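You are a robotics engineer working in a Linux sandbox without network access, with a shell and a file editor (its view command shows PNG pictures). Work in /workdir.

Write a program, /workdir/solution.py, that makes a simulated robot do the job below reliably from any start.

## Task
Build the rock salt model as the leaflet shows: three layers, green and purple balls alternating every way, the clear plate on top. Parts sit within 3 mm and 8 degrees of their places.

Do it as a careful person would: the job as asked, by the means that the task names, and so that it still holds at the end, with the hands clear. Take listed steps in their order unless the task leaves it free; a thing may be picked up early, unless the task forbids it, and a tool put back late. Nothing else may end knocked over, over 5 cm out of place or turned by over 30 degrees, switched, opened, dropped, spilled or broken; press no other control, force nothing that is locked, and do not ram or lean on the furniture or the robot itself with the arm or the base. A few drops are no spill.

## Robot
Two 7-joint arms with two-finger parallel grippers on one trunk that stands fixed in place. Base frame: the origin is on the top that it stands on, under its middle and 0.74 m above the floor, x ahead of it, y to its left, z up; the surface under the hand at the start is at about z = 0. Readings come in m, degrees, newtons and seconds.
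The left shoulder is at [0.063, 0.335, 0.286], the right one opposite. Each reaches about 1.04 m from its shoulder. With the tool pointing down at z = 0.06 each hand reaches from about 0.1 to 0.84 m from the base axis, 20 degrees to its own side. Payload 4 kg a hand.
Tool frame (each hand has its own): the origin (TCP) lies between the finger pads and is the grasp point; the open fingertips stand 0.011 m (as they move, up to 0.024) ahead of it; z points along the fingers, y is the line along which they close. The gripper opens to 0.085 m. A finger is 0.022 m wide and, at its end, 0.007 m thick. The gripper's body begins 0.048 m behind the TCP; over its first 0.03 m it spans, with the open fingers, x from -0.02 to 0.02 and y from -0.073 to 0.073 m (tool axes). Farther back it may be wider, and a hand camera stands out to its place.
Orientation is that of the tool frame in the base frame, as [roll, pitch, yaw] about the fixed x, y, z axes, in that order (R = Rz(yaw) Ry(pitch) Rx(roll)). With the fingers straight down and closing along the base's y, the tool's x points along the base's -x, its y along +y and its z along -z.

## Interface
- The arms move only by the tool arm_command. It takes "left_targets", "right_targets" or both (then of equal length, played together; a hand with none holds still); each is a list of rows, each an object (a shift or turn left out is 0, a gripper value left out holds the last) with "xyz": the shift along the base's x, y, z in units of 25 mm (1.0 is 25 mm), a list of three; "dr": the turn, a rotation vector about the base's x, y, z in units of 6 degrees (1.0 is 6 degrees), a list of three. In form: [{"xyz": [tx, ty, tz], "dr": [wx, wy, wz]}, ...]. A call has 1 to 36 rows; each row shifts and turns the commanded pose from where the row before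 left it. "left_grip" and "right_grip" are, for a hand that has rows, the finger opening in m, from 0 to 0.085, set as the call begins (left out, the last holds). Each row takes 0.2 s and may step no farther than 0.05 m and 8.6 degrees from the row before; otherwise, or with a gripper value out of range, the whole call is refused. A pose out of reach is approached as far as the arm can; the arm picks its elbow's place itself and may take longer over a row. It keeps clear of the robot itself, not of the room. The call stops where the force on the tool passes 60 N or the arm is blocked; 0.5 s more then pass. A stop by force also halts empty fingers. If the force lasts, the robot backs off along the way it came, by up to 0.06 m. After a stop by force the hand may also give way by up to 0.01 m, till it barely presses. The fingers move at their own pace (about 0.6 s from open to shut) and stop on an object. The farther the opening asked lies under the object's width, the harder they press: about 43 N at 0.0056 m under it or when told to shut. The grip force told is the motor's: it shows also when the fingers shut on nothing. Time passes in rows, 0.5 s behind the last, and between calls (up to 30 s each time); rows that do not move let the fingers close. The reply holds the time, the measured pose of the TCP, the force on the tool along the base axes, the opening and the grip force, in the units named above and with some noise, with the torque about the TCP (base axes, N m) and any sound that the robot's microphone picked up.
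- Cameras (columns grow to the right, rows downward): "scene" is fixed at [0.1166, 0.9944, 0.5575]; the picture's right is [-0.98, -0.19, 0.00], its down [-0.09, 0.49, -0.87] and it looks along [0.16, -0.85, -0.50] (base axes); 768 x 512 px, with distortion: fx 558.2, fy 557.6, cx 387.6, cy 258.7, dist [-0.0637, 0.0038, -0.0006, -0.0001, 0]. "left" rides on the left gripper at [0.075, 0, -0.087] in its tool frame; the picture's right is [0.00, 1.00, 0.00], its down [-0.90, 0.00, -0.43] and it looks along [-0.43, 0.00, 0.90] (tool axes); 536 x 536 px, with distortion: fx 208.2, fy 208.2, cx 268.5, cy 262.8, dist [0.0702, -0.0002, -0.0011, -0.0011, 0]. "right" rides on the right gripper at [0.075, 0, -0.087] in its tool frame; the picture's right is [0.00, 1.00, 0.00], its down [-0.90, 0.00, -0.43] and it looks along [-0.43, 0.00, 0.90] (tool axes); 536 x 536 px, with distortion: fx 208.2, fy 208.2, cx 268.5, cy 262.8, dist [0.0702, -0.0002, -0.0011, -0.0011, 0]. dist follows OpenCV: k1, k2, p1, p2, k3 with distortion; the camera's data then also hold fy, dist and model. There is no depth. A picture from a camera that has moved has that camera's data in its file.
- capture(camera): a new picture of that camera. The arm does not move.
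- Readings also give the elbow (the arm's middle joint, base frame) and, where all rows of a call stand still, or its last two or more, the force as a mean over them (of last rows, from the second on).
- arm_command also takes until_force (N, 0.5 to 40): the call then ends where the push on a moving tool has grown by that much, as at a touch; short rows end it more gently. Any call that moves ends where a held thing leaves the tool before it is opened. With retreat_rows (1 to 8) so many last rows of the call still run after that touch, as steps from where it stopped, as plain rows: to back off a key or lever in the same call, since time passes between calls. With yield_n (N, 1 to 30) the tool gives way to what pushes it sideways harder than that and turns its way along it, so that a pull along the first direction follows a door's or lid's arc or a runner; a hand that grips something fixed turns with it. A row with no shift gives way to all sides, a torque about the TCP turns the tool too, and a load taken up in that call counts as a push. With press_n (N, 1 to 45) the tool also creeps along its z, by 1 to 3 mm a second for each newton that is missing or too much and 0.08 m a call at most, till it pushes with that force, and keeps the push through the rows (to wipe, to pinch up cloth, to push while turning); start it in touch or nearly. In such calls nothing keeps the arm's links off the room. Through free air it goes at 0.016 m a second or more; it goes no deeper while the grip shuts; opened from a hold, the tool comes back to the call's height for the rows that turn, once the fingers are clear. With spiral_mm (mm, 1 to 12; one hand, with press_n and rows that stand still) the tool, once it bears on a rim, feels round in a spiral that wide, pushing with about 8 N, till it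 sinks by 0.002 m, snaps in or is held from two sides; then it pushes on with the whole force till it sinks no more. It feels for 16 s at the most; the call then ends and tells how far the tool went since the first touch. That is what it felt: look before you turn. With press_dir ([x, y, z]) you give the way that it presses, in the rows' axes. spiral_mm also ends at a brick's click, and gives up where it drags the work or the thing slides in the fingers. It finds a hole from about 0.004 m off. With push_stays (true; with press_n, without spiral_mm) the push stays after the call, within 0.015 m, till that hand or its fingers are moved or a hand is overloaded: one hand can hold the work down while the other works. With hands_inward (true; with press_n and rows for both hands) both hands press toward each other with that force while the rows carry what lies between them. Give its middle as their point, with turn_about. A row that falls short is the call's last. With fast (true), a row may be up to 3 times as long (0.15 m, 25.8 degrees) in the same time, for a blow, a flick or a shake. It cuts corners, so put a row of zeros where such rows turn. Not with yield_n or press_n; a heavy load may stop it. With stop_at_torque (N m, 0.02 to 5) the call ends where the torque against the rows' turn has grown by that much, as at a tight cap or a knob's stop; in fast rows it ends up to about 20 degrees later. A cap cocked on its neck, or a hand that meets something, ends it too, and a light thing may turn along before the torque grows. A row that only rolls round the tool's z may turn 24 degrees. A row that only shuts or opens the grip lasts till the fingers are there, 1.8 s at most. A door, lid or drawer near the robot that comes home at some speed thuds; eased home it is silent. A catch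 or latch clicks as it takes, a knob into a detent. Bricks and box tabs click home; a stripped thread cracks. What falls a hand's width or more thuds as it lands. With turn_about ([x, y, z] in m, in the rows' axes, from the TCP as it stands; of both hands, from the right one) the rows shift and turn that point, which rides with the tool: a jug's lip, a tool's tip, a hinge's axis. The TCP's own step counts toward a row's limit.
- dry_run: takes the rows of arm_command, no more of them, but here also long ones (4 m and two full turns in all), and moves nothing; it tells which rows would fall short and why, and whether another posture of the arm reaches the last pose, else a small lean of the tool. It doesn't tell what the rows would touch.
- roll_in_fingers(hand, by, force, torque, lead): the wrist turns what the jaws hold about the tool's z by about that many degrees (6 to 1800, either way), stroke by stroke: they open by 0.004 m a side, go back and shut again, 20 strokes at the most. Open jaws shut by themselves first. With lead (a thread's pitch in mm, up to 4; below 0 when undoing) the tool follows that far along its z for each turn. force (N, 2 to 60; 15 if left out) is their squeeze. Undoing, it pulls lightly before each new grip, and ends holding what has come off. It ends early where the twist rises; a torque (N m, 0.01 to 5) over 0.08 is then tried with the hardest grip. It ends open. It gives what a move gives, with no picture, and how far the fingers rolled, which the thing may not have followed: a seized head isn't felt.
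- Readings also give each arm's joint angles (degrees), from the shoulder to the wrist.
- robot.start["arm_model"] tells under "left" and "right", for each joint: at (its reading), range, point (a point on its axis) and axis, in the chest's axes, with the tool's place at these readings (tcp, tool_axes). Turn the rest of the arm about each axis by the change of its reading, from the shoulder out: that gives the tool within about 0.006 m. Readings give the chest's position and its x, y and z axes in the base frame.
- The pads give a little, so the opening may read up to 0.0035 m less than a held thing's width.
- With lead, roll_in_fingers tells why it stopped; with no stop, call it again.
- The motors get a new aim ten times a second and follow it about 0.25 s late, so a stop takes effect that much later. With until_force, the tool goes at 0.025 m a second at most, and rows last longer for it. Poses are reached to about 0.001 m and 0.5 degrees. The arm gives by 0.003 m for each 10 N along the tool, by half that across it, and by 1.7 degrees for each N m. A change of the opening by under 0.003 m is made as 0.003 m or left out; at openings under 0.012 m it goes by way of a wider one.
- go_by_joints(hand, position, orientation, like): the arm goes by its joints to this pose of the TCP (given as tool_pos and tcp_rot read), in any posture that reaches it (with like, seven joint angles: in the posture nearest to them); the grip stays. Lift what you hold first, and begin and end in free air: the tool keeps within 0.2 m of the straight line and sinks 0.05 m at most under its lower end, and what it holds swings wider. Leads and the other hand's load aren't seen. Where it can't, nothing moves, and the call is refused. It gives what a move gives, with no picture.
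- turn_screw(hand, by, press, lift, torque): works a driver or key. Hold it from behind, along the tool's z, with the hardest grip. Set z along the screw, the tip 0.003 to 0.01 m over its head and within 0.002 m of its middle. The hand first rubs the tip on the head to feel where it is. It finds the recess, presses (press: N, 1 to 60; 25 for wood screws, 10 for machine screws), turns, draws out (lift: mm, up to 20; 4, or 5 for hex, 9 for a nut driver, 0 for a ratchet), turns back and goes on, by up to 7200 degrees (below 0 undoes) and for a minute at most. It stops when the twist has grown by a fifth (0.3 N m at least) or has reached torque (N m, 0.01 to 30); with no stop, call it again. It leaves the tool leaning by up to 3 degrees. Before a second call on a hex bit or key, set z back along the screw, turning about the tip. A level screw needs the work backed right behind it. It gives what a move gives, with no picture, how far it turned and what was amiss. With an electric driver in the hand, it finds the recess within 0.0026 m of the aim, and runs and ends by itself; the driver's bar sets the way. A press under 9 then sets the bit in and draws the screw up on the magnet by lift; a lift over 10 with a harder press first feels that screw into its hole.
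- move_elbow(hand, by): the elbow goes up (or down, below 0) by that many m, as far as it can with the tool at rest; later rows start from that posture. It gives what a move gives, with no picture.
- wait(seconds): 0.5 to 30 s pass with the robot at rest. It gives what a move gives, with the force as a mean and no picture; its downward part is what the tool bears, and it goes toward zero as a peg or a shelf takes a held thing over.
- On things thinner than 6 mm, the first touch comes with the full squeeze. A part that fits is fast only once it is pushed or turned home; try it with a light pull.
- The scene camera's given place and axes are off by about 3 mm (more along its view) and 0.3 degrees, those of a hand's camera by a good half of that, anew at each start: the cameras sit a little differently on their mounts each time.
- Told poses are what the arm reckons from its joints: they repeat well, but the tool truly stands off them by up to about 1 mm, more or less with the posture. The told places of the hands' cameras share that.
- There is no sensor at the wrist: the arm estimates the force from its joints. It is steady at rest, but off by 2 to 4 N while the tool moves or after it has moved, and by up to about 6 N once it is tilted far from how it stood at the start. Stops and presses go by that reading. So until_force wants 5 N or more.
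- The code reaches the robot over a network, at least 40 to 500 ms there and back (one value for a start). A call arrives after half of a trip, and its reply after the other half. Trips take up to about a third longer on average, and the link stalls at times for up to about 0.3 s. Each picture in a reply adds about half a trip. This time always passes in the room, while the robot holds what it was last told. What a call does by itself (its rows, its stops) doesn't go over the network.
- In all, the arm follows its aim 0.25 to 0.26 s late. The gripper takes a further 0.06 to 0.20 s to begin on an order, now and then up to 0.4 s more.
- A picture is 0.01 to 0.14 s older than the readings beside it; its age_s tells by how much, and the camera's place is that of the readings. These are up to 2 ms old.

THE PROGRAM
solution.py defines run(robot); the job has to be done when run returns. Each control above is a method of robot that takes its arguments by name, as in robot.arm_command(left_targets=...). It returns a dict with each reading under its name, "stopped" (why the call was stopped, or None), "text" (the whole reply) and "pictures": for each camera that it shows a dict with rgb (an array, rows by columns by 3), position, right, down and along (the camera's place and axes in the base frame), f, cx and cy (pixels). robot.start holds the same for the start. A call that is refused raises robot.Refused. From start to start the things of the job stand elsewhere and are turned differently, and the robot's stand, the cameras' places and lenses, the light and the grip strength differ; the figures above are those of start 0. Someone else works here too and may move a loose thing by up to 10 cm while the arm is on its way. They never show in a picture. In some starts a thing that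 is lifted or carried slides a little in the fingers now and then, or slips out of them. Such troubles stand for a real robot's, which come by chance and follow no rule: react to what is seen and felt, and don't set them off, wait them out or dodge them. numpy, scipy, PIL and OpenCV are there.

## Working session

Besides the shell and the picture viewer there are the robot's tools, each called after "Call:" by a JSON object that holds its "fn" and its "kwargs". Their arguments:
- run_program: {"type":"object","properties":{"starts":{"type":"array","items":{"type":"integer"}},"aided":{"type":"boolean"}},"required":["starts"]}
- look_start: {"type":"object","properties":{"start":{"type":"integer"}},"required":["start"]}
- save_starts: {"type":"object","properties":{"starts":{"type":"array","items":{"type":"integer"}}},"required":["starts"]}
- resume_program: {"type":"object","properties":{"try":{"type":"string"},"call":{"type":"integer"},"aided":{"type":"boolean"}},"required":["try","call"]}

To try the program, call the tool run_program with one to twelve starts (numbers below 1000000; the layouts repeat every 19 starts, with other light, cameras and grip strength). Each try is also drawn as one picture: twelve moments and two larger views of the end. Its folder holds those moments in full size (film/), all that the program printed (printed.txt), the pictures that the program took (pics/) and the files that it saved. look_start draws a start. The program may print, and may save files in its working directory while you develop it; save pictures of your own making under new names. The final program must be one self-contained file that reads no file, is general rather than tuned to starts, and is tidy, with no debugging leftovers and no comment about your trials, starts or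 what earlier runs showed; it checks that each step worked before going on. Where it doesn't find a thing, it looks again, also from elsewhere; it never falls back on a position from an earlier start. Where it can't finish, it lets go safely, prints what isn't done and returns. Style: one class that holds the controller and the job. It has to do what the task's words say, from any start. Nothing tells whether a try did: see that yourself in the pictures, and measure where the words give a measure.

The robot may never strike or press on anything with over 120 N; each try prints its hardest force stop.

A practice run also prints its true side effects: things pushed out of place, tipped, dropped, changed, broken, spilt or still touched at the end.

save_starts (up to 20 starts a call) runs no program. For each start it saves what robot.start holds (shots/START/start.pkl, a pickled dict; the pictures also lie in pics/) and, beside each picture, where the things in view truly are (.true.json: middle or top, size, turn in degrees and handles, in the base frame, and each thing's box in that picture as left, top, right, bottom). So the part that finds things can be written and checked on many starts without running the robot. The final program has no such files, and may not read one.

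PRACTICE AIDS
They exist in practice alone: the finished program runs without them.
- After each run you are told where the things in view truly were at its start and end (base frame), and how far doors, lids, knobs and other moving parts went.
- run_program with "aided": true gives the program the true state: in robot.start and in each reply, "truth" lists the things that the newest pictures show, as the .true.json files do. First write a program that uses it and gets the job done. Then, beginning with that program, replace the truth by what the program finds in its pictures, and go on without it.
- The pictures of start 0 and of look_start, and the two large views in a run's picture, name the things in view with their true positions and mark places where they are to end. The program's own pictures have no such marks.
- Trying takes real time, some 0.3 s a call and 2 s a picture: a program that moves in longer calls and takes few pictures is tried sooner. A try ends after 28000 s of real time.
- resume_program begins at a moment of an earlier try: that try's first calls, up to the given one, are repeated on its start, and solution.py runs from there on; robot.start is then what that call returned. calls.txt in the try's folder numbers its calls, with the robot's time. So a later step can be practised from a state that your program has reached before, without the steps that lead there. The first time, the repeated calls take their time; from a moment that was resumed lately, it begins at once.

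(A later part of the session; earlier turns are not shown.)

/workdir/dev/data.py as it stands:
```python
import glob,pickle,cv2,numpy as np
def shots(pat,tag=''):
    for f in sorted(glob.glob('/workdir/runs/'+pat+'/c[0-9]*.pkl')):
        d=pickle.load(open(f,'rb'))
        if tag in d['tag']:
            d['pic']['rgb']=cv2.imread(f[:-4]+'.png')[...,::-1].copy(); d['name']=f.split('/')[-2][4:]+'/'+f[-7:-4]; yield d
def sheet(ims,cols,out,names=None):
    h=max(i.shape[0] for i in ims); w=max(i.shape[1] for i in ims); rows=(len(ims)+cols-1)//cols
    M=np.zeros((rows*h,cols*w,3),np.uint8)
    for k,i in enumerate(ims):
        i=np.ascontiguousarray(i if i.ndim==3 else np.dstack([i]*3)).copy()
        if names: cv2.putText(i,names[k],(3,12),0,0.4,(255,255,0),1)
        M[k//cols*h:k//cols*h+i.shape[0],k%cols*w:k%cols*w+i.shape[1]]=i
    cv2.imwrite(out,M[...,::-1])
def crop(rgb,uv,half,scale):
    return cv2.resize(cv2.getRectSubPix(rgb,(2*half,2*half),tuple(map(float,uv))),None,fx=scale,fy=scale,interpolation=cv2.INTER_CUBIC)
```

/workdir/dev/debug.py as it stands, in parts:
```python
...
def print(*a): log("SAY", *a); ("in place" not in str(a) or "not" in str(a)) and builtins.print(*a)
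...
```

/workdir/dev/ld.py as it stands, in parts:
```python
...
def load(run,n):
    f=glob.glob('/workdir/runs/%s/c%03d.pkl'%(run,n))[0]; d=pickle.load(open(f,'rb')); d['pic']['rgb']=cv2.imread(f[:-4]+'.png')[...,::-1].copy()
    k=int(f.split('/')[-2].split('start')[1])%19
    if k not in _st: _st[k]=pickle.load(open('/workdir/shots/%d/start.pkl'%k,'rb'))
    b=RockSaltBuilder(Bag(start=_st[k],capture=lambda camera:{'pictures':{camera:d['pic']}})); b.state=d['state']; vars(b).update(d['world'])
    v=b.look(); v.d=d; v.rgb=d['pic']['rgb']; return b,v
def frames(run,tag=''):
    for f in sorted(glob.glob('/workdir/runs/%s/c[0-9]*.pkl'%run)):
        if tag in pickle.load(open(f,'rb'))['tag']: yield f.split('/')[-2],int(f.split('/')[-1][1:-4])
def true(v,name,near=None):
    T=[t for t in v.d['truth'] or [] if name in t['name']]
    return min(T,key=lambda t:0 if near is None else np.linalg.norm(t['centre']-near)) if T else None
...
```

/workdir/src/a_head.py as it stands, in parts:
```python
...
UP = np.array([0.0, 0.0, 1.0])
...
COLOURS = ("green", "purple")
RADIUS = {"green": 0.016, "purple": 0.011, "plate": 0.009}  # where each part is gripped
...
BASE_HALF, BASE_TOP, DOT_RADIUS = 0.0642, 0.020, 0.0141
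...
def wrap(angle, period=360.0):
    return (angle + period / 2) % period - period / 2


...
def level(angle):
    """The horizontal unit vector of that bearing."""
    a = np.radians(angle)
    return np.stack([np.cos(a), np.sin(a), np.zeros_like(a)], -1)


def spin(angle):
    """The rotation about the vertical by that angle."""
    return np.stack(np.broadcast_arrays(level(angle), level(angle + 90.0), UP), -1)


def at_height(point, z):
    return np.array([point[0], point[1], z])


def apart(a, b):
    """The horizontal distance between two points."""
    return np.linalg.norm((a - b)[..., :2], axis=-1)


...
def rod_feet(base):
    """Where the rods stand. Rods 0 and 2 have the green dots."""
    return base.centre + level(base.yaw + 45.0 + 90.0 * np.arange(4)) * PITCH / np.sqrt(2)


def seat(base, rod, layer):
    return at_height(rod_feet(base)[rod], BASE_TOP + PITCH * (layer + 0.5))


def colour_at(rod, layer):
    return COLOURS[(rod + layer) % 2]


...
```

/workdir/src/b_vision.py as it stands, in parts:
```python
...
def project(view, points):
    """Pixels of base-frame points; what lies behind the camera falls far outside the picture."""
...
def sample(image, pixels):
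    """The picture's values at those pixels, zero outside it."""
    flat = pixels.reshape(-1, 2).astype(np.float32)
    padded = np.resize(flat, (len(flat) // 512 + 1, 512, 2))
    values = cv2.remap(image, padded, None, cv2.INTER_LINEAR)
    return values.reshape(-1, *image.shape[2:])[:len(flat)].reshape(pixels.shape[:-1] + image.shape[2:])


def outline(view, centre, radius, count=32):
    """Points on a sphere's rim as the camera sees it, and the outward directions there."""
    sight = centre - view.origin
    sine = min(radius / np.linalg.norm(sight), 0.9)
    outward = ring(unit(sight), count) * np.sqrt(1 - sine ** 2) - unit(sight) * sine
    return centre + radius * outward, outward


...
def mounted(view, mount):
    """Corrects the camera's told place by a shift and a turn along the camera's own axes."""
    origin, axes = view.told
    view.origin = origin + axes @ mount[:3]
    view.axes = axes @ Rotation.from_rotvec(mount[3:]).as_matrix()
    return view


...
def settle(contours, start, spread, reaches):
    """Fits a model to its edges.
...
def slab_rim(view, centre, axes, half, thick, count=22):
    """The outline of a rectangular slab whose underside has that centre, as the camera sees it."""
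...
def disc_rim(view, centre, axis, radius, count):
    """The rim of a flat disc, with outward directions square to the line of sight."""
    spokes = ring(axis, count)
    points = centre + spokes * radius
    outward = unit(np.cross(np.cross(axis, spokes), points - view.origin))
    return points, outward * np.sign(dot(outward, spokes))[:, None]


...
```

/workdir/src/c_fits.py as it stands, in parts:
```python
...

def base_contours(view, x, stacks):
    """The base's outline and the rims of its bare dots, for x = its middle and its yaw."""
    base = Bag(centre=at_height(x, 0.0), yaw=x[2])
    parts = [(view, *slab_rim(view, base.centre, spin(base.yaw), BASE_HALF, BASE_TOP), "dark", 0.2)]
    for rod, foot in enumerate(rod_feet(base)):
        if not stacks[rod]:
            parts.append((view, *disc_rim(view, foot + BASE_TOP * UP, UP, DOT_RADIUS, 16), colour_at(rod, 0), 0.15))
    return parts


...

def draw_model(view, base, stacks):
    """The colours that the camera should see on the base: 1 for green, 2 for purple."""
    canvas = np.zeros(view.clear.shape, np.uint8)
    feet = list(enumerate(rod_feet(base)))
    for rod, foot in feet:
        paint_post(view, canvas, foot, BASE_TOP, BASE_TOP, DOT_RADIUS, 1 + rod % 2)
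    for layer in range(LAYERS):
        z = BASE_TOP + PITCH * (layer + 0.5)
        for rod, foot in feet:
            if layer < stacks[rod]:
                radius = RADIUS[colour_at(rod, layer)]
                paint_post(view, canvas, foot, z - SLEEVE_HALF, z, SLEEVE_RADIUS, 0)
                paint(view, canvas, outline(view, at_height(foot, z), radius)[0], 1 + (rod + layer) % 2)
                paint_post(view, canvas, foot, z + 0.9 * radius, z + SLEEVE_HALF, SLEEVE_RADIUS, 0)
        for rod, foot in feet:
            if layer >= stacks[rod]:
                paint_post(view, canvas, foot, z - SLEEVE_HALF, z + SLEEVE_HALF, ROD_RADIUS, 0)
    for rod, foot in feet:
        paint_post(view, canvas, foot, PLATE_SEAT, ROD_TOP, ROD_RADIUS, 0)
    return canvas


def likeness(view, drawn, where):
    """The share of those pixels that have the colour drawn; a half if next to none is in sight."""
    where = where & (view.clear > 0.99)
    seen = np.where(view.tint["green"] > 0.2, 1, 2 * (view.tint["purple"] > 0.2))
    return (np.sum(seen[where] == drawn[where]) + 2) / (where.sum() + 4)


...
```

View /tmp/a.png

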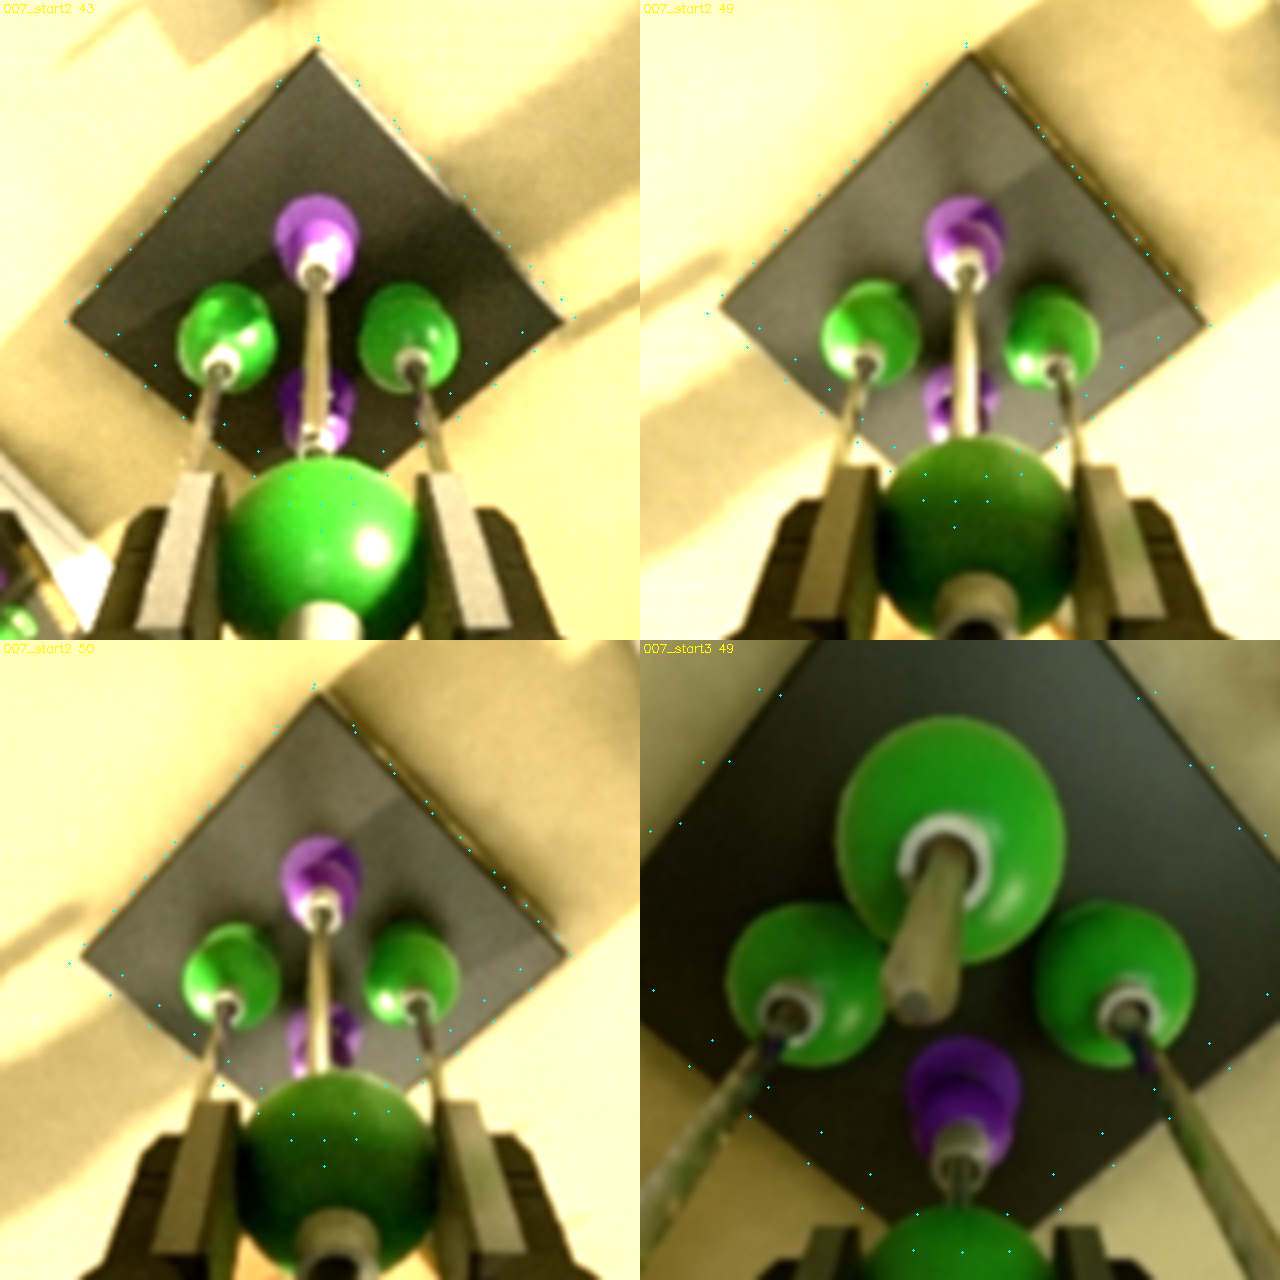

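```bash
cd /workdir && python - <<'EOF'
import re
s=open('src/c_fits.py').read()
a=s.index('def base_contours'); b=s.index('def draw_model')
new='''def coloured_rims(view, base, stacks):
    """The rims of the base's dots and of the balls on its rods, as (points, outward directions, colour)."""
    rims = []
    for rod, foot in enumerate(rod_feet(base)):
        rims.append((*disc_rim(view, foot + BASE_TOP * UP, UP, DOT_RADIUS, 24), colour_at(rod, 0)))
        for layer in range(stacks[rod]):
            colour = colour_at(rod, layer)
            rims.append((*outline(view, seat(base, rod, layer), RADIUS[colour], 24), colour))
    return rims


def base_contours(view, guess, stacks):
    """A function of (x, y, yaw) that lists the contours of the model which are in sight near that guess."""
    drawn, shown = draw_model(view, guess, stacks), []
    for points, outward, colour in coloured_rims(view, guess, stacks):
        margin = 2 * outward * np.linalg.norm(points - view.origin, axis=1, keepdims=True) / view.lens[0, 0]
        patch = np.float32(drawn == 1 + COLOURS.index(colour))
        inner, outer = (sample(patch, project(view, points + side * margin)) for side in (-1, 1))
        shown.append((inner > 0.9) & (outer < 0.1))

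    def contours(x):
        base = Bag(centre=at_height(x, 0.0), yaw=x[2])
        parts = [(view, points[keep], outward[keep], colour, 0.15)
                 for (points, outward, colour), keep in zip(coloured_rims(view, base, stacks), shown) if keep.any()]
        return parts + [(view, *slab_rim(view, base.centre, spin(base.yaw), BASE_HALF, BASE_TOP, 14), "dark", 0.2)]
    return contours


def fit_base(view, base, stacks):
    """The base near that guess, or None if the picture does not show it there."""
    for reaches in ((7, 4), (3, 2)):
        fit = settle(base_contours(view, base, stacks), [*base.centre[:2], base.yaw], [0.004, 0.004, 3], reaches)
        base = Bag(centre=at_height(fit.x, 0.0), yaw=fit.x[2], sigma=fit.sigma[:2].max(), share=fit.share, count=fit.count)
    if fit.count < 25 or fit.share < 0.4 or base.sigma > 0.0008:
        return None
    drawn = draw_model(view, base, stacks)
    shown = [likeness(view, drawn, cv2.erode(np.uint8(drawn == label), np.ones((3, 3))) > 0) for label in (1, 2)]
    return base if min(shown) > 0.3 and max(shown) > 0.55 else None


def fit_mount(views, base):
    """Fits the camera's place on the hand, together with the bare base that all these views show."""
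    models = [base_contours(view, base, [0] * 4) for view in views]

    def contours(x):
        for view in views:
            mounted(view, x[3:])
        return [part for model in models for part in model(x)]

    return settle(contours, [*base.centre[:2], base.yaw, 0, 0, 0, 0, 0, 0],
                  [0.01, 0.01, 5, 0.002, 0.002, 0.003, 0.004, 0.004, 0.004], (7, 4, 2))


'''
open('src/c_fits.py','w').write(s[:a]+new+s[b:])
EOF
cat > dev/t2.py <<'EOF'
from ld import *
import sys
rng=np.random.default_rng(0)
for run in sys.argv[1:]:
  for r,n in frames(run):
    b,v=load(r,n); t=true(v,'base')
    if t is None or b.base is None: continue
    st=b.stacks.copy()
    # true stacks
    yaw=b.base.yaw+wrap(t['yaw']-b.base.yaw,90); T=Bag(centre=at_height(t['centre'],0),yaw=yaw)
    if v.d['tag']=='confirm':
        st=np.array([sum(1 for q in v.d['truth'] if 'ball' in q['name'] and apart(np.array(q['centre']),f)<0.004) for f in rod_feet(T)]); st=np.maximum(st,b.stacks)
    out=[];t0=time.time()
    for k in range(4):
        g=Bag(centre=T.centre+(level(rng.uniform(0,360))*0.005 if k else 0),yaw=yaw+(rng.uniform(-3,3) if k else 0))
        f=fit_base(v,g,st)
        out.append('None' if f is None else '%5.1f %5.1f %5.1f'%(*(f.centre-T.centre)[:2]*1000,f.yaw-yaw)+(' s%.2f sh%.2f n%d'%(f.sigma*1000,f.share,f.count) if not k else ''))
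    print(n,v.d['tag'][:7],v.hand[0],st,'d%.2f'%apart(v.origin,T.centre),' | '.join(out),'%.2f'%((time.time()-t0)/4))
EOF
python dev/t2.py 007_start2 | head -100
```

```text
7 calibra r [0 0 0 0] d0.08  -1.1   2.0  -0.0 s0.15 sh0.93 n125 |  -1.1   2.0  -0.1 |  -1.1   2.0  -0.0 |  -1.1   2.0  -0.0 0.07
8 calibra r [0 0 0 0] d0.07   2.5  -0.4  -0.1 s0.15 sh0.87 n121 |   2.4  -0.4  -0.1 |   2.4  -0.4  -0.1 |   2.4  -0.4  -0.1 0.07
9 calibra r [0 0 0 0] d0.07  -1.0  -2.1   0.0 s0.14 sh0.91 n127 |  -1.0  -2.1  -0.0 |  -1.0  -2.1   0.0 |  -1.0  -2.1   0.0 0.07
10 calibra l [0 0 0 0] d0.07   0.2   1.4  -0.1 s0.16 sh0.95 n123 |   0.2   1.4  -0.1 |   0.2   1.4  -0.1 |   0.2   1.4  -0.1 0.08
11 calibra l [0 0 0 0] d0.08  -0.1  -2.2  -0.2 s0.14 sh0.91 n127 |  -0.1  -2.2  -0.2 |  -0.1  -2.2  -0.2 |  -0.1  -2.2  -0.2 0.07
12 calibra l [0 0 0 0] d0.07   3.2  -0.9  -0.2 s0.14 sh0.98 n134 |   3.2  -0.9  -0.2 |   3.2  -0.9  -0.2 |   3.2  -0.9  -0.2 0.08
13 pick l [0 0 0 0] d0.09   1.2  -0.7  -0.3 s0.12 sh0.94 n126 |   1.2  -0.7  -0.3 |   1.2  -0.7  -0.3 |   1.2  -0.7  -0.3 0.07
14 pick l [0 0 0 0] d0.09   1.3  -0.9  -0.4 s0.08 sh0.83 n105 | None |   1.3  -0.9  -0.4 |   1.3  -0.9  -0.4 0.07
15 pick l [0 0 0 0] d0.09   1.6  -1.1  -0.5 s0.10 sh0.61 n44 | None |   1.6  -1.1  -0.6 |   1.6  -1.1  -0.6 0.07
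16 install l [0 0 0 0] d0.11   1.3  -0.3  -0.5 s0.15 sh0.95 n119 |   1.3  -0.3  -0.5 |   1.3  -0.3  -0.4 |   1.3  -0.2  -0.4 0.07
17 install l [0 0 0 0] d0.11   1.2  -0.4  -0.4 s0.16 sh0.92 n114 |   1.2  -0.4  -0.3 |   1.2  -0.4  -0.3 |   1.2  -0.4  -0.3 0.07
18 thread l [0 0 0 0] d0.11   1.5   0.1  -0.3 s0.14 sh0.87 n84 |   1.5   0.2  -0.3 |   1.5   0.1  -0.3 |   1.5   0.2  -0.3 0.07
19 confirm l [0 1 0 0] d0.16   1.5  -0.4  -0.2 s0.20 sh0.83 n114 |   1.5  -0.4  -0.2 |   1.5  -0.4  -0.3 |   1.5  -0.4  -0.3 0.08
20 pick l [0 1 0 0] d0.35 None | None | None | None 0.08
21 pick l [0 1 0 0] d0.35 None | None | None | None 0.08
22 pick l [0 1 0 0] d0.35 None | None | None | None 0.08
23 install l [0 1 0 0] d0.11   1.0  -0.4  -0.6 s0.17 sh0.84 n108 |   1.0  -0.4  -0.6 |   1.0  -0.3  -0.6 |   1.0  -0.3  -0.6 0.08
24 thread l [0 1 0 0] d0.11   0.7  -0.9  -0.5 s0.15 sh0.88 n84 |   0.7  -0.9  -0.5 |   0.7  -0.9  -0.5 |   0.7  -0.9  -0.5 0.08
25 confirm l [0 1 0 1] d0.16   0.8  -0.5  -0.4 s0.19 sh0.90 n128 |   0.8  -0.5  -0.5 |   0.8  -0.5  -0.4 |   0.8  -0.5  -0.5 0.09
26 pick l [0 1 0 1] d0.25   1.1  -1.4  -1.4 s0.38 sh0.77 n50 |   1.1  -1.4  -1.4 |   1.1  -1.5  -1.3 |   1.2  -1.4  -1.4 0.10
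27 pick l [0 1 0 1] d0.25 None | None | None | None 0.09
28 pick l [0 1 0 1] d0.19   1.4  -0.8  -0.4 s0.20 sh0.92 n124 |   1.5  -0.8  -0.4 |   1.5  -0.8  -0.4 |   1.5  -0.8  -0.4 0.09
29 pick l [0 1 0 1] d0.19   1.2  -1.3  -0.5 s0.26 sh0.68 n49 |   1.2  -1.3  -0.5 |   1.2  -1.3  -0.5 |   1.2  -1.3  -0.5 0.09
30 pick l [0 1 0 1] d0.19   1.0  -1.9  -0.3 s0.25 sh0.66 n25 | None | None | None 0.09
31 install l [0 1 0 1] d0.11   1.0  -0.2  -0.4 s0.18 sh0.82 n106 |   1.0  -0.2  -0.5 |   1.0  -0.2  -0.4 |   1.0  -0.2  -0.5 0.09
32 thread l [0 1 0 1] d0.11   0.9  -0.1  -0.3 s0.16 sh0.82 n83 |   0.8  -0.1  -0.3 |   0.8  -0.1  -0.3 |   0.9  -0.1  -0.3 0.09
33 confirm l [0 1 1 1] d0.16   1.2   0.0  -0.2 s0.21 sh0.79 n123 |   1.2   0.0  -0.1 |   1.2   0.1  -0.2 |   1.2   0.0  -0.1 0.10
34 pick l [0 1 1 1] d0.18   0.7  -0.2  -0.4 s0.16 sh0.73 n115 |   0.7  -0.2  -0.4 |   0.7  -0.2  -0.4 |   0.7  -0.2  -0.4 0.10
35 pick l [0 1 1 1] d0.18   0.6  -0.2  -0.3 s0.13 sh0.68 n71 |   0.5  -0.2  -0.3 |   0.6  -0.2  -0.3 |   0.5  -0.2  -0.3 0.10
36 pick l [0 1 1 1] d0.18 None | None | None | None 0.08
37 install l [0 1 1 1] d0.05   1.1  -0.3  -0.3 s0.13 sh0.87 n128 |   1.1  -0.3  -0.3 |   1.1  -0.3  -0.3 |   1.1  -0.3  -0.3 0.11
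38 thread l [0 1 1 1] d0.05   1.0  -0.3  -0.3 s0.10 sh0.83 n111 |   1.0  -0.3  -0.3 |   1.0  -0.3  -0.3 |   1.0  -0.3  -0.3 0.10
39 confirm l [1 1 1 1] d0.10   1.4  -0.4  -0.4 s0.18 sh0.77 n122 |   1.4  -0.4  -0.4 |   1.4  -0.4  -0.4 |   1.4  -0.5  -0.4 0.11
40 pick l [1 1 1 1] d0.32   1.0   0.2  -0.1 s0.29 sh0.65 n51 |   0.9   0.2  -0.1 |   0.9   0.2  -0.1 |   0.9   0.2  -0.1 0.10
41 pick l [1 1 1 1] d0.32 None | None | None | None 0.08
42 pick l [1 1 1 1] d0.32 None | None | None | None 0.08
43 install l [1 1 1 1] d0.10   1.3  -0.3  -0.3 s0.16 sh0.86 n120 |   1.3  -0.3  -0.3 |   1.3  -0.3  -0.3 |   1.3  -0.2  -0.3 0.11
44 thread l [1 1 1 1] d0.11   1.3   0.2  -0.2 s0.15 sh0.85 n93 |   1.4   0.2  -0.3 |   1.3   0.2  -0.3 |   1.4   0.2  -0.2 0.11
45 confirm l [1 2 1 1] d0.16   1.3  -0.4   0.2 s0.21 sh0.73 n103 |   1.3  -0.4   0.1 |   1.3  -0.4  -0.0 |   1.3  -0.5   0.0 0.12
46 pick l [1 2 1 1] d0.27   1.6  -0.3  -0.1 s0.37 sh0.77 n65 |   1.5  -0.3  -0.0 |   1.5  -0.4  -0.1 |   1.5  -0.4  -0.1 0.12
47 pick l [1 2 1 1] d0.27 None | None | None | None 0.12
48 pick l [1 2 1 1] d0.27 None | None | None | None 0.11
49 install l [1 2 1 1] d0.11   1.1  -0.7  -0.5 s0.19 sh0.74 n99 |   1.1  -0.7  -0.5 |   1.0  -0.6  -0.5 |   1.1  -0.7  -0.6 0.12
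50 install l [1 2 1 1] d0.11   0.9  -0.6  -0.6 s0.18 sh0.75 n100 |   0.9  -0.6  -0.6 |   0.9  -0.6  -0.6 |   0.9  -0.6  -0.6 0.12
51 install l [1 2 1 1] d0.11   1.1  -0.8  -0.5 s0.20 sh0.74 n99 |   1.1  -0.7  -0.5 |   1.1  -0.7  -0.5 |   1.1  -0.7  -0.4 0.12
52 install l [1 2 1 1] d0.11   0.9  -0.8  -0.6 s0.19 sh0.77 n103 |   0.9  -0.8  -0.7 |   0.9  -0.9  -0.7 |   0.9  -0.8  -0.7 0.12
53 install l [1 2 1 1] d0.11   1.0  -0.5  -0.5 s0.19 sh0.72 n96 |   1.0  -0.5  -0.5 |   1.1  -0.5  -0.5 |   1.0  -0.5  -0.5 0.12
54 install l [1 2 1 1] d0.11   0.9  -0.8  -0.6 s0.19 sh0.72 n93 |   0.9  -0.7  -0.6 |   0.9  -0.8  -0.5 |   0.9  -0.8  -0.5 0.12
55 put_dow l [1 2 1 1] d0.22   1.2  -0.8  -1.1 s0.45 sh0.73 n51 |   1.2  -0.9  -1.1 |   1.2  -0.8  -1.1 |   1.1  -0.7  -1.1 0.12
56 pick l [1 2 1 1] d0.22   1.3  -1.0  -0.7 s0.33 sh0.84 n77 |   1.3  -1.0  -0.7 |   1.3  -1.0  -0.7 |   1.3  -1.0  -0.7 0.12
57 pick l [1 2 1 1] d0.23   1.5  -0.1   2.2 s0.62 sh0.61 n27 |  -0.1  -2.7  -0.9 | None |   1.7   0.0   2.6 0.12
58 pick l [1 2 1 1] d0.22 None | None | None | None 0.11
59 install l [1 2 1 1] d0.11   1.1  -0.5  -0.7 s0.18 sh0.77 n101 |   1.0  -0.5  -0.7 |   1.1  -0.5  -0.7 |   1.1  -0.5  -0.7 0.12
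60 install l [1 2 1 1] d0.11   1.0  -0.7  -0.6 s0.20 sh0.70 n94 |   0.9  -0.6  -0.6 |   1.0  -0.7  -0.6 |   1.0  -0.7  -0.6 0.12
61 install l [1 2 1 1] d0.11   1.0  -0.7  -0.7 s0.19 sh0.76 n101 |   1.0  -0.7  -0.6 |   1.0  -0.7  -0.7 |   1.0  -0.8  -0.7 0.13
62 install l [1 2 1 1] d0.11   1.0  -0.6  -0.6 s0.18 sh0.77 n106 |   1.0  -0.6  -0.6 |   0.9  -0.7  -0.6 |   0.9  -0.6  -0.6 0.13
63 install l [1 2 1 1] d0.11   1.1  -0.5  -0.6 s0.18 sh0.76 n105 |   1.1  -0.4  -0.6 |   1.1  -0.5  -0.7 |   1.1  -0.4  -0.6 0.13
64 install l [1 2 1 1] d0.11   1.0  -0.5  -0.4 s0.19 sh0.71 n97 |   1.0  -0.5  -0.4 |   1.0  -0.5  -0.4 |   1.0  -0.5  -0.4 0.12
65 put_dow l [1 2 1 1] d0.22   0.8  -1.0  -0.7 s0.46 sh0.76 n51 |   0.8  -1.2  -0.6 |   0.9  -1.0  -0.7 |   0.8  -1.1  -0.6 0.13
66 pick l [1 2 1 1] d0.22   1.1  -0.9  -0.4 s0.33 sh0.87 n81 |   1.1  -0.9  -0.5 |   1.1  -0.9  -0.5 |   1.1  -0.9  -0.4 0.13
67 pick l [1 2 1 1] d0.22  -0.1  -2.2  -0.7 s0.38 sh0.61 n25 |  -0.1  -2.2  -0.6 |  -0.1  -2.2  -0.7 | None 0.13
68 pick l [1 2 1 1] d0.22 None | None | None | None 0.12
69 install l [1 2 1 1] d0.11   1.1  -0.4  -0.5 s0.18 sh0.77 n102 |   1.2  -0.4  -0.6 |   1.1  -0.4  -0.6 |   1.1  -0.4  -0.5 0.12
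70 install l [1 2 1 1] d0.11   0.7  -0.7  -0.5 s0.19 sh0.70 n92 |   0.6  -0.7  -0.4 |   0.7  -0.7  -0.5 |   0.6  -0.7  -0.4 0.13
71 install l [1 2 1 1] d0.11   1.1  -0.6  -0.5 s0.18 sh0.72 n100 |   1.0  -0.6  -0.6 |   1.0  -0.6  -0.6 |   1.0  -0.6  -0.6 0.13
72 install l [1 2 1 1] d0.11   1.2  -0.3  -0.7 s0.19 sh0.72 n98 |   1.2  -0.3  -0.7 |   1.1  -0.3  -0.7 |   1.1  -0.3  -0.7 0.14
73 install l [1 2 1 1] d0.11   0.9  -0.6  -0.6 s0.18 sh0.76 n102 |   0.9  -0.6  -0.6 |   0.9  -0.6  -0.6 |   0.9  -0.6  -0.6 0.13
74 install l [1 2 1 1] d0.11   1.0  -0.5  -0.5 s0.19 sh0.73 n94 |   1.0  -0.5  -0.5 |   1.0  -0.5  -0.5 |   1.0  -0.5  -0.4 0.12
75 put_dow l [1 2 1 1] d0.22   0.8  -0.9  -0.8 s0.43 sh0.72 n51 |   0.8  -0.8  -0.8 |   0.7  -1.0  -0.8 |   0.7  -0.9  -0.7 0.12
76 pick l [1 2 1 1] d0.22   1.3  -1.5  -0.4 s0.31 sh0.80 n77 |   1.3  -1.5  -0.4 |   1.3  -1.5  -0.4 |   1.3  -1.5  -0.5 0.12
77 pick l [1 2 1 1] d0.23  -0.1  -2.3  -1.0 s0.38 sh0.60 n25 | None | None | None 0.12
78 pick l [1 2 1 1] d0.22 None | None | None | None 0.11
79 install l [1 2 1 1] d0.11   0.9  -0.7  -0.6 s0.18 sh0.79 n106 |   1.0  -0.7  -0.6 |   0.9  -0.7  -0.6 |   1.0  -0.7  -0.6 0.12
80 install l [1 2 1 1] d0.11   0.9  -0.4  -0.6 s0.18 sh0.75 n103 |   0.9  -0.4  -0.6 |   0.9  -0.4  -0.6 |   0.9  -0.4  -0.6 0.13
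81 install l [1 2 1 1] d0.11   0.9  -0.7  -0.6 s0.19 sh0.70 n95 |   0.9  -0.7  -0.6 |   0.9  -0.6  -0.6 |   0.8  -0.7  -0.6 0.12
82 install l [1 2 1 1] d0.11   0.9  -0.7  -0.7 s0.19 sh0.75 n99 |   0.8  -0.7  -0.7 |   0.8  -0.7  -0.7 |   0.9  -0.7  -0.7 0.12
83 install l [1 2 1 1] d0.11   1.0  -0.7  -0.7 s0.19 sh0.78 n106 |   1.0  -0.7  -0.7 |   1.0  -0.7  -0.7 |   1.0  -0.7  -0.7 0.13
84 install l [1 2 1 1] d0.11   0.8  -0.6  -0.5 s0.18 sh0.71 n97 |   0.8  -0.6  -0.6 |   0.8  -0.6  -0.6 |   0.8  -0.6  -0.6 0.13
85 put_dow l [1 2 1 1] d0.22   0.9  -1.0  -0.5 s0.41 sh0.76 n58 |   0.9  -1.2  -0.4 |   1.0  -1.1  -0.6 |   0.9  -1.0  -0.5 0.12
86 pick l [1 2 1 1] d0.22   1.1  -1.0  -0.9 s0.32 sh0.83 n79 |   1.1  -1.0  -0.9 |   1.1  -1.1  -0.8 |   1.1  -1.1  -0.9 0.13
87 pick l [1 2 1 1] d0.23 None |   0.1  -2.5  -0.8 |   0.1  -2.7  -0.7 |   0.1  -2.5  -0.8 0.12
88 pick l [1 2 1 1] d0.22 None | None | None | None 0.12
89 install l [1 2 1 1] d0.11   1.1  -0.7  -0.6 s0.18 sh0.78 n104 |   1.1  -0.7  -0.6 |   1.2  -0.7  -0.6 |   1.1  -0.7  -0.6 0.13
90 install l [1 2 1 1] d0.11   0.8  -0.5  -0.6 s0.19 sh0.73 n102 |   0.8  -0.5  -0.6 |   0.8  -0.5  -0.6 |   0.8  -0.5  -0.6 0.13
91 install l [1 2 1 1] d0.11   0.6  -0.6  -0.6 s0.19 sh0.75 n103 |   0.7  -0.6  -0.5 |   0.6  -0.6  -0.6 |   0.6  -0.6  -0.6 0.13
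92 install l [1 2 1 1] d0.11   1.0  -0.8  -0.6 s0.19 sh0.76 n104 |   1.0  -0.8  -0.6 |   0.9  -0.8  -0.6 |   1.0  -0.8  -0.6 0.13
93 install l [1 2 1 1] d0.11   0.9  -0.6  -0.6 s0.19 sh0.75 n101 |   0.8  -0.6  -0.5 |   0.8  -0.7  -0.6 |   0.9  -0.7  -0.5 0.14
94 install l [1 2 1 1] d0.11   1.0  -0.5  -0.4 s0.18 sh0.76 n102 |   1.0  -0.5  -0.5 |   1.0  -0.5  -0.5 |   1.0  -0.5  -0.5 0.14
95 put_dow l [1 2 1 1] d0.23   1.0  -1.2  -0.9 s0.41 sh0.80 n59 |   1.0  -1.0  -1.0 |   1.2  -0.9  -1.2 |   1.0  -0.9  -1.1 0.14
96 pick l [1 2 1 1] d0.22   1.1  -0.9  -1.0 s0.32 sh0.79 n76 |   1.2  -0.9  -0.9 |   1.2  -0.9  -1.0 |   1.2  -0.9  -0.9 0.14
97 pick l [1 2 1 1] d0.22 None | None | None | None 0.13
98 pick l [1 2 1 1] d0.22 None | None | None | None 0.12
99 install l [1 2 1 1] d0.11   0.8  -0.9  -0.6 s0.18 sh0.75 n100 |   0.8  -0.9  -0.6 |   0.8  -0.9  -0.6 |   0.8  -0.9  -0.6 0.13
```

```bash
cd /workdir && grep -n "not held" runs/007_start2/log.txt | head; for l in $(grep -n "not held" runs/007_start2/log.txt | cut -d: -f1 | head -4); do echo ----; sed -n "$((l-7)),$((l+1))p" runs/007_start2/log.txt | cut -c1-260; done; grep -o "FAIL.*" runs/007_start2/log.txt | sed 's/[0-9.]\+/N/g' | sort | uniq -c | sort -rn | head
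```

```text
4380:SAY green: not held
4684:SAY green: not held
5371:SAY green: not held
8953:SAY green: not held
----
measure False {kind=purple centre=[0.4600 0.0260 0.0220] ax=[0. 0. 1.]} true-est [ 4. -5. 20.] tilt 0
measure False {kind=plate centre=[0.4660 0.0660 0.0000] ax=[0. 0. 1.]} true-est [ -66. -403.   14.] tilt 0
plan_put_down {yaw=60.000 rest=0 pose=[0.4497 0.1506 0.0356 60.0 0.3000 0.6000]}
  #2824 t3817 l m 1 [0.4497 0.1506 0.2300 60.0 0.3000 0.6000] err [-0.1  0.3  0.1] [ 0.1 -0.  -0.2] F [-0.7, 0.1, -0.1] w 0.0304 J [ 37  21  17  96  -6  64 -79] de 0.03 
  #2825 t3819 l m 4 [0.4497 0.1506 0.1056 60.0 0.3000 0.6000] err [-0.4 -0.   0.1] [0.  0.  0.1] F [-2.1, 1.5, 0.5] w 0.0304 J [ 35  32  14 106 -10  44 -75] de 0.03 
  #2826 t3822 l c 13 [0.4497 0.1506 0.0436 60.0 0.3000 0.6000] err [ 0.9 -0.7 11.4] [ 0.  -0.  -0.2] F [-1.3, -0.8, 2.6] w 0.0241 J [ 34  37  12 109 -12  36 -73] de 0.03 FAIL stopped in row 13 (left hand): the force on the tool changed by as much as was asked;
  #2827 t3823 l c 10 [0.4497 0.1506 0.0356 60.0 0.3000 0.6000] err [ 0.8 -0.8 20.8] [ 0.  -0.1  0. ] F [-2.6, 0.4, 0.8] w 0.022 J [ 34  37  13 108 -12  36 -74] de 0.04 FAIL stopped in row 3 (left hand): the force on the tool changed by as much as was asked; th
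SAY green: not held
  #2828 t3825 l m 1 [0.4505 0.1498 0.0564 60.0 0.2000 0.6000] err [ 0.  -0.2 -0.9] [ 0.   0.1 -0. ] F [-2.7, -0.7, -0.4] w 0.0427 J [ 34  37  13 108 -12  36 -73] de 0.03 
----
  #3013 t4101 r m 1 [0.2710 0.0913 0.2300 60.0 -0.0000 0.3000] err [-0.4  0.7  0.6] [-0.  -0.2 -0. ] F [0.7, -1.7, 1.0] w 0.0276 J [ 53  27 -15  87   7  67 -10] de 0.04 
  #3014 t4103 r m 4 [0.2710 0.0913 0.1030 60.0 -0.0000 0.3000] err [-0.3 -0.2 -0.9] [ 0.1 -0.2 -0. ] F [0.3, -2.2, 2.1] w 0.0276 J [ 54  36 -13  98  10  47 -12] de 0.04 
  #3015 t4106 r c 13 [0.2710 0.0913 0.0410 60.0 -0.0000 0.3000] err [ 0.3 -0.4 11.2] [0.  0.2 0.1] F [1.2, -3.1, 3.5] w 0.0276 J [ 55  41 -12 100  12  39 -13] de 0.04 FAIL stopped in row 13 (right hand): the force on the tool changed by as much as was asked; t
  #3016 t4108 r c 10 [0.2710 0.0913 0.0330 60.0 -0.0000 0.3000] err [ 0.4 -0.1 19.3] [0.  0.2 0.1] F [1.5, -3.8, 3.6] w 0.0276 J [ 55  41 -12 100  12  39 -13] de 0.05 FAIL stopped in row 3 (right hand): the force on the tool changed by as much as was asked; th
  #3017 t4109 r m 6 [0.2714 0.0912 0.2300 60.0 0.2000 0.4000] err [ -0.4  -0.3 -89. ] [-0.4 -0.1 -0.1] F [0.8, -1.4, 1.8] w 0.0252 J [ 54  33 -14  96   9  53 -12] de 0.06 FAIL stopped in row 4 (right hand): the held thing left the tool; the commanded pose is n
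plan_put_down {yaw=60.000 rest=0 pose=[0.2410 0.1213 0.0330 60.0 -0.0000 0.3000]}
  #3018 t4110 r m 3 [0.2410 0.1213 0.2300 60.0 -0.0000 0.3000] err [-0.4 -0.2  0.6] [ 0.2  0.1 -0. ] F [0.7, -1.0, 2.0] w 0.0252 J [ 58  29 -16  84   8  68 -14] de 0.04 
SAY green: not held
  #3019 t4112 r m 1 [0.2406 0.1211 0.2306 60.2 0.1000 0.3000] err [0. 0. 0.] [-0.1 -0.  -0. ] F [0.7, -0.9, 1.9] w 0.043 J [ 58  29 -16  84   8  68 -14] de 0.04 
----
  #3470 t4749 l m 1 [0.2106 -0.1198 0.0340 60.0 0.0000 0.0000] err [0.2 0.4 0.3] [-0.1  0.4  0.2] F [-0.8, 0.7, -0.3] w 0.043 J [  91   46   30  101  -32   43 -104] de 0.10 
  #3471 t4751 l m 1 [0.2108 -0.1194 0.0343 59.9 0.4000 0.2000] err [-0.1  0.  -0.1] [0. 0. 0.] F [-0.8, 0.6, -0.2] w 0.0304 J [  91   46   30  101  -32   43 -104] de 0.09 
hold {kind=green centre=[-0.0005 0.0001 0.0122] ax=[ 0.01 -0.   -1.  ]}
  #3472 t4752 l m 2 [0.2107 -0.1194 0.0542 59.9 0.4000 0.2000] err [-0.1 -0.1  0.2] [ 0.1 -0.1  0. ] F [-1.3, 1.7, 1.7] w 0.0304 J [  92   44   32  100  -31   46 -104] de 0.10 
  #3473 t4754 l m 6 [0.2106 -0.1195 0.2300 60.0 0.3000 0.2000] err [ 0.7 -0.4  0.3] [ 0.1 -0.1  0. ] F [0.2, -0.9, 0.5] w 0.0304 J [  96   30   40   88  -19   70 -114] de 0.08 
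plan_install {kind=green rod=3 turn=315 pose=[0.4661 0.0209 0.1240 56.2 0.4000 0.2000]}
  #3474 t4756 l m 8 [0.4661 0.0209 0.2152 56.2 0.4000 0.2000] err [-65.  -56.3   3.8] [ 1.3 -0.4  0.3] F [-2.8, -0.5, 0.5] w 0.0255 J [ 70  34  39  83 -22  71 -86] de 0.12 FAIL stopped in row 6 (left hand): the held thing left the tool; the commanded pose is n
SAY green: not held
  #3475 t4758 l m 1 [0.4011 -0.0354 0.2190 57.5 -0.0000 0.5000] err [ 0.   0.2 -0.1] [0. 0. 0.] F [-1.3, 0.5, -0.3] w 0.0437 J [ 70  34  39  83 -22  71 -86] de 0.09 
----
  #5794 t7843 r m 1 [0.1807 0.1510 0.0340 60.0 0.0000 0.0000] err [0.1 0.2 0.2] [ 0.3 -0.1 -0.2] F [1.7, -1.5, 2.2] w 0.043 J [ 68  46 -13  95  14  41 -27] de 0.05 
  #5795 t7845 r m 1 [0.1808 0.1512 0.0342 60.3 -0.1000 -0.2000] err [0.1 0.  0. ] [0. 0. 0.] F [1.6, -1.7, 2.4] w 0.0304 J [ 68  46 -13  95  14  41 -27] de 0.05 
hold {kind=green centre=[-0.0002 -0.0002 0.0122] ax=[-0.  0. -1.]}
  #5796 t7846 r m 2 [0.1809 0.1512 0.0542 60.3 -0.1000 -0.2000] err [-0.1 -0.9 -0.5] [0. 0. 0.] F [1.9, -2.4, 0.9] w 0.0304 J [ 68  44 -13  95  14  43 -27] de 0.05 
  #5797 t7848 r m 6 [0.1808 0.1503 0.2300 60.3 -0.1000 -0.2000] err [-0.2  0.4  0. ] [0. 0. 0.] F [1.7, -1.4, 0.0] w 0.0304 J [ 66  30 -17  82   9  69 -23] de 0.04 
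plan_install {kind=green rod=3 turn=315 pose=[0.4643 0.0197 0.1240 55.9 -0.1000 -0.2000]}
  #5798 t7850 r m 9 [0.4643 0.0197 0.2152 55.9 -0.1000 -0.2000] err [-15.8   7.5   1.3] [0.2 0.  0.2] F [0.5, -2.4, 0.3] w 0.0217 J [ 35  35 -13  76   8  70   8] de 0.03 FAIL stopped in row 9 (right hand): the held thing left the tool; the commanded pose is no
SAY green: not held
  #5799 t7852 r m 1 [0.4485 0.0272 0.2165 56.1 -0.1000 -0.0000] err [-0.5  0.   0.1] [-0.1 -0.   0. ] F [1.4, -2.6, 0.3] w 0.043 J [ 35  34 -13  76   8  70   8] de 0.04 
    369 FAIL stopped in row N (left hand): the force on the tool changed by as much as was asked; the commanded pose now lies on the row's line, as far along as th
    280 FAIL stopped in row N (right hand): the force on the tool changed by as much as was asked; the commanded pose now lies on the row's line, as far along as t
     62 FAIL None
     54 FAIL stopped in row N (left hand): the force on the tool changed by as much as was asked; the commanded pose now lies on the row's line, as far along as t
     41 FAIL stopped in row N (right hand): the force on the tool changed by as much as was asked; the commanded pose now lies on the row's line, as far along as 
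      2 FAIL stopped in row N (right hand): the held thing left the tool; the commanded pose is now the measured one
      1 FAIL stopped in row N (left hand): the held thing left the tool; the commanded pose is now the measured one
```

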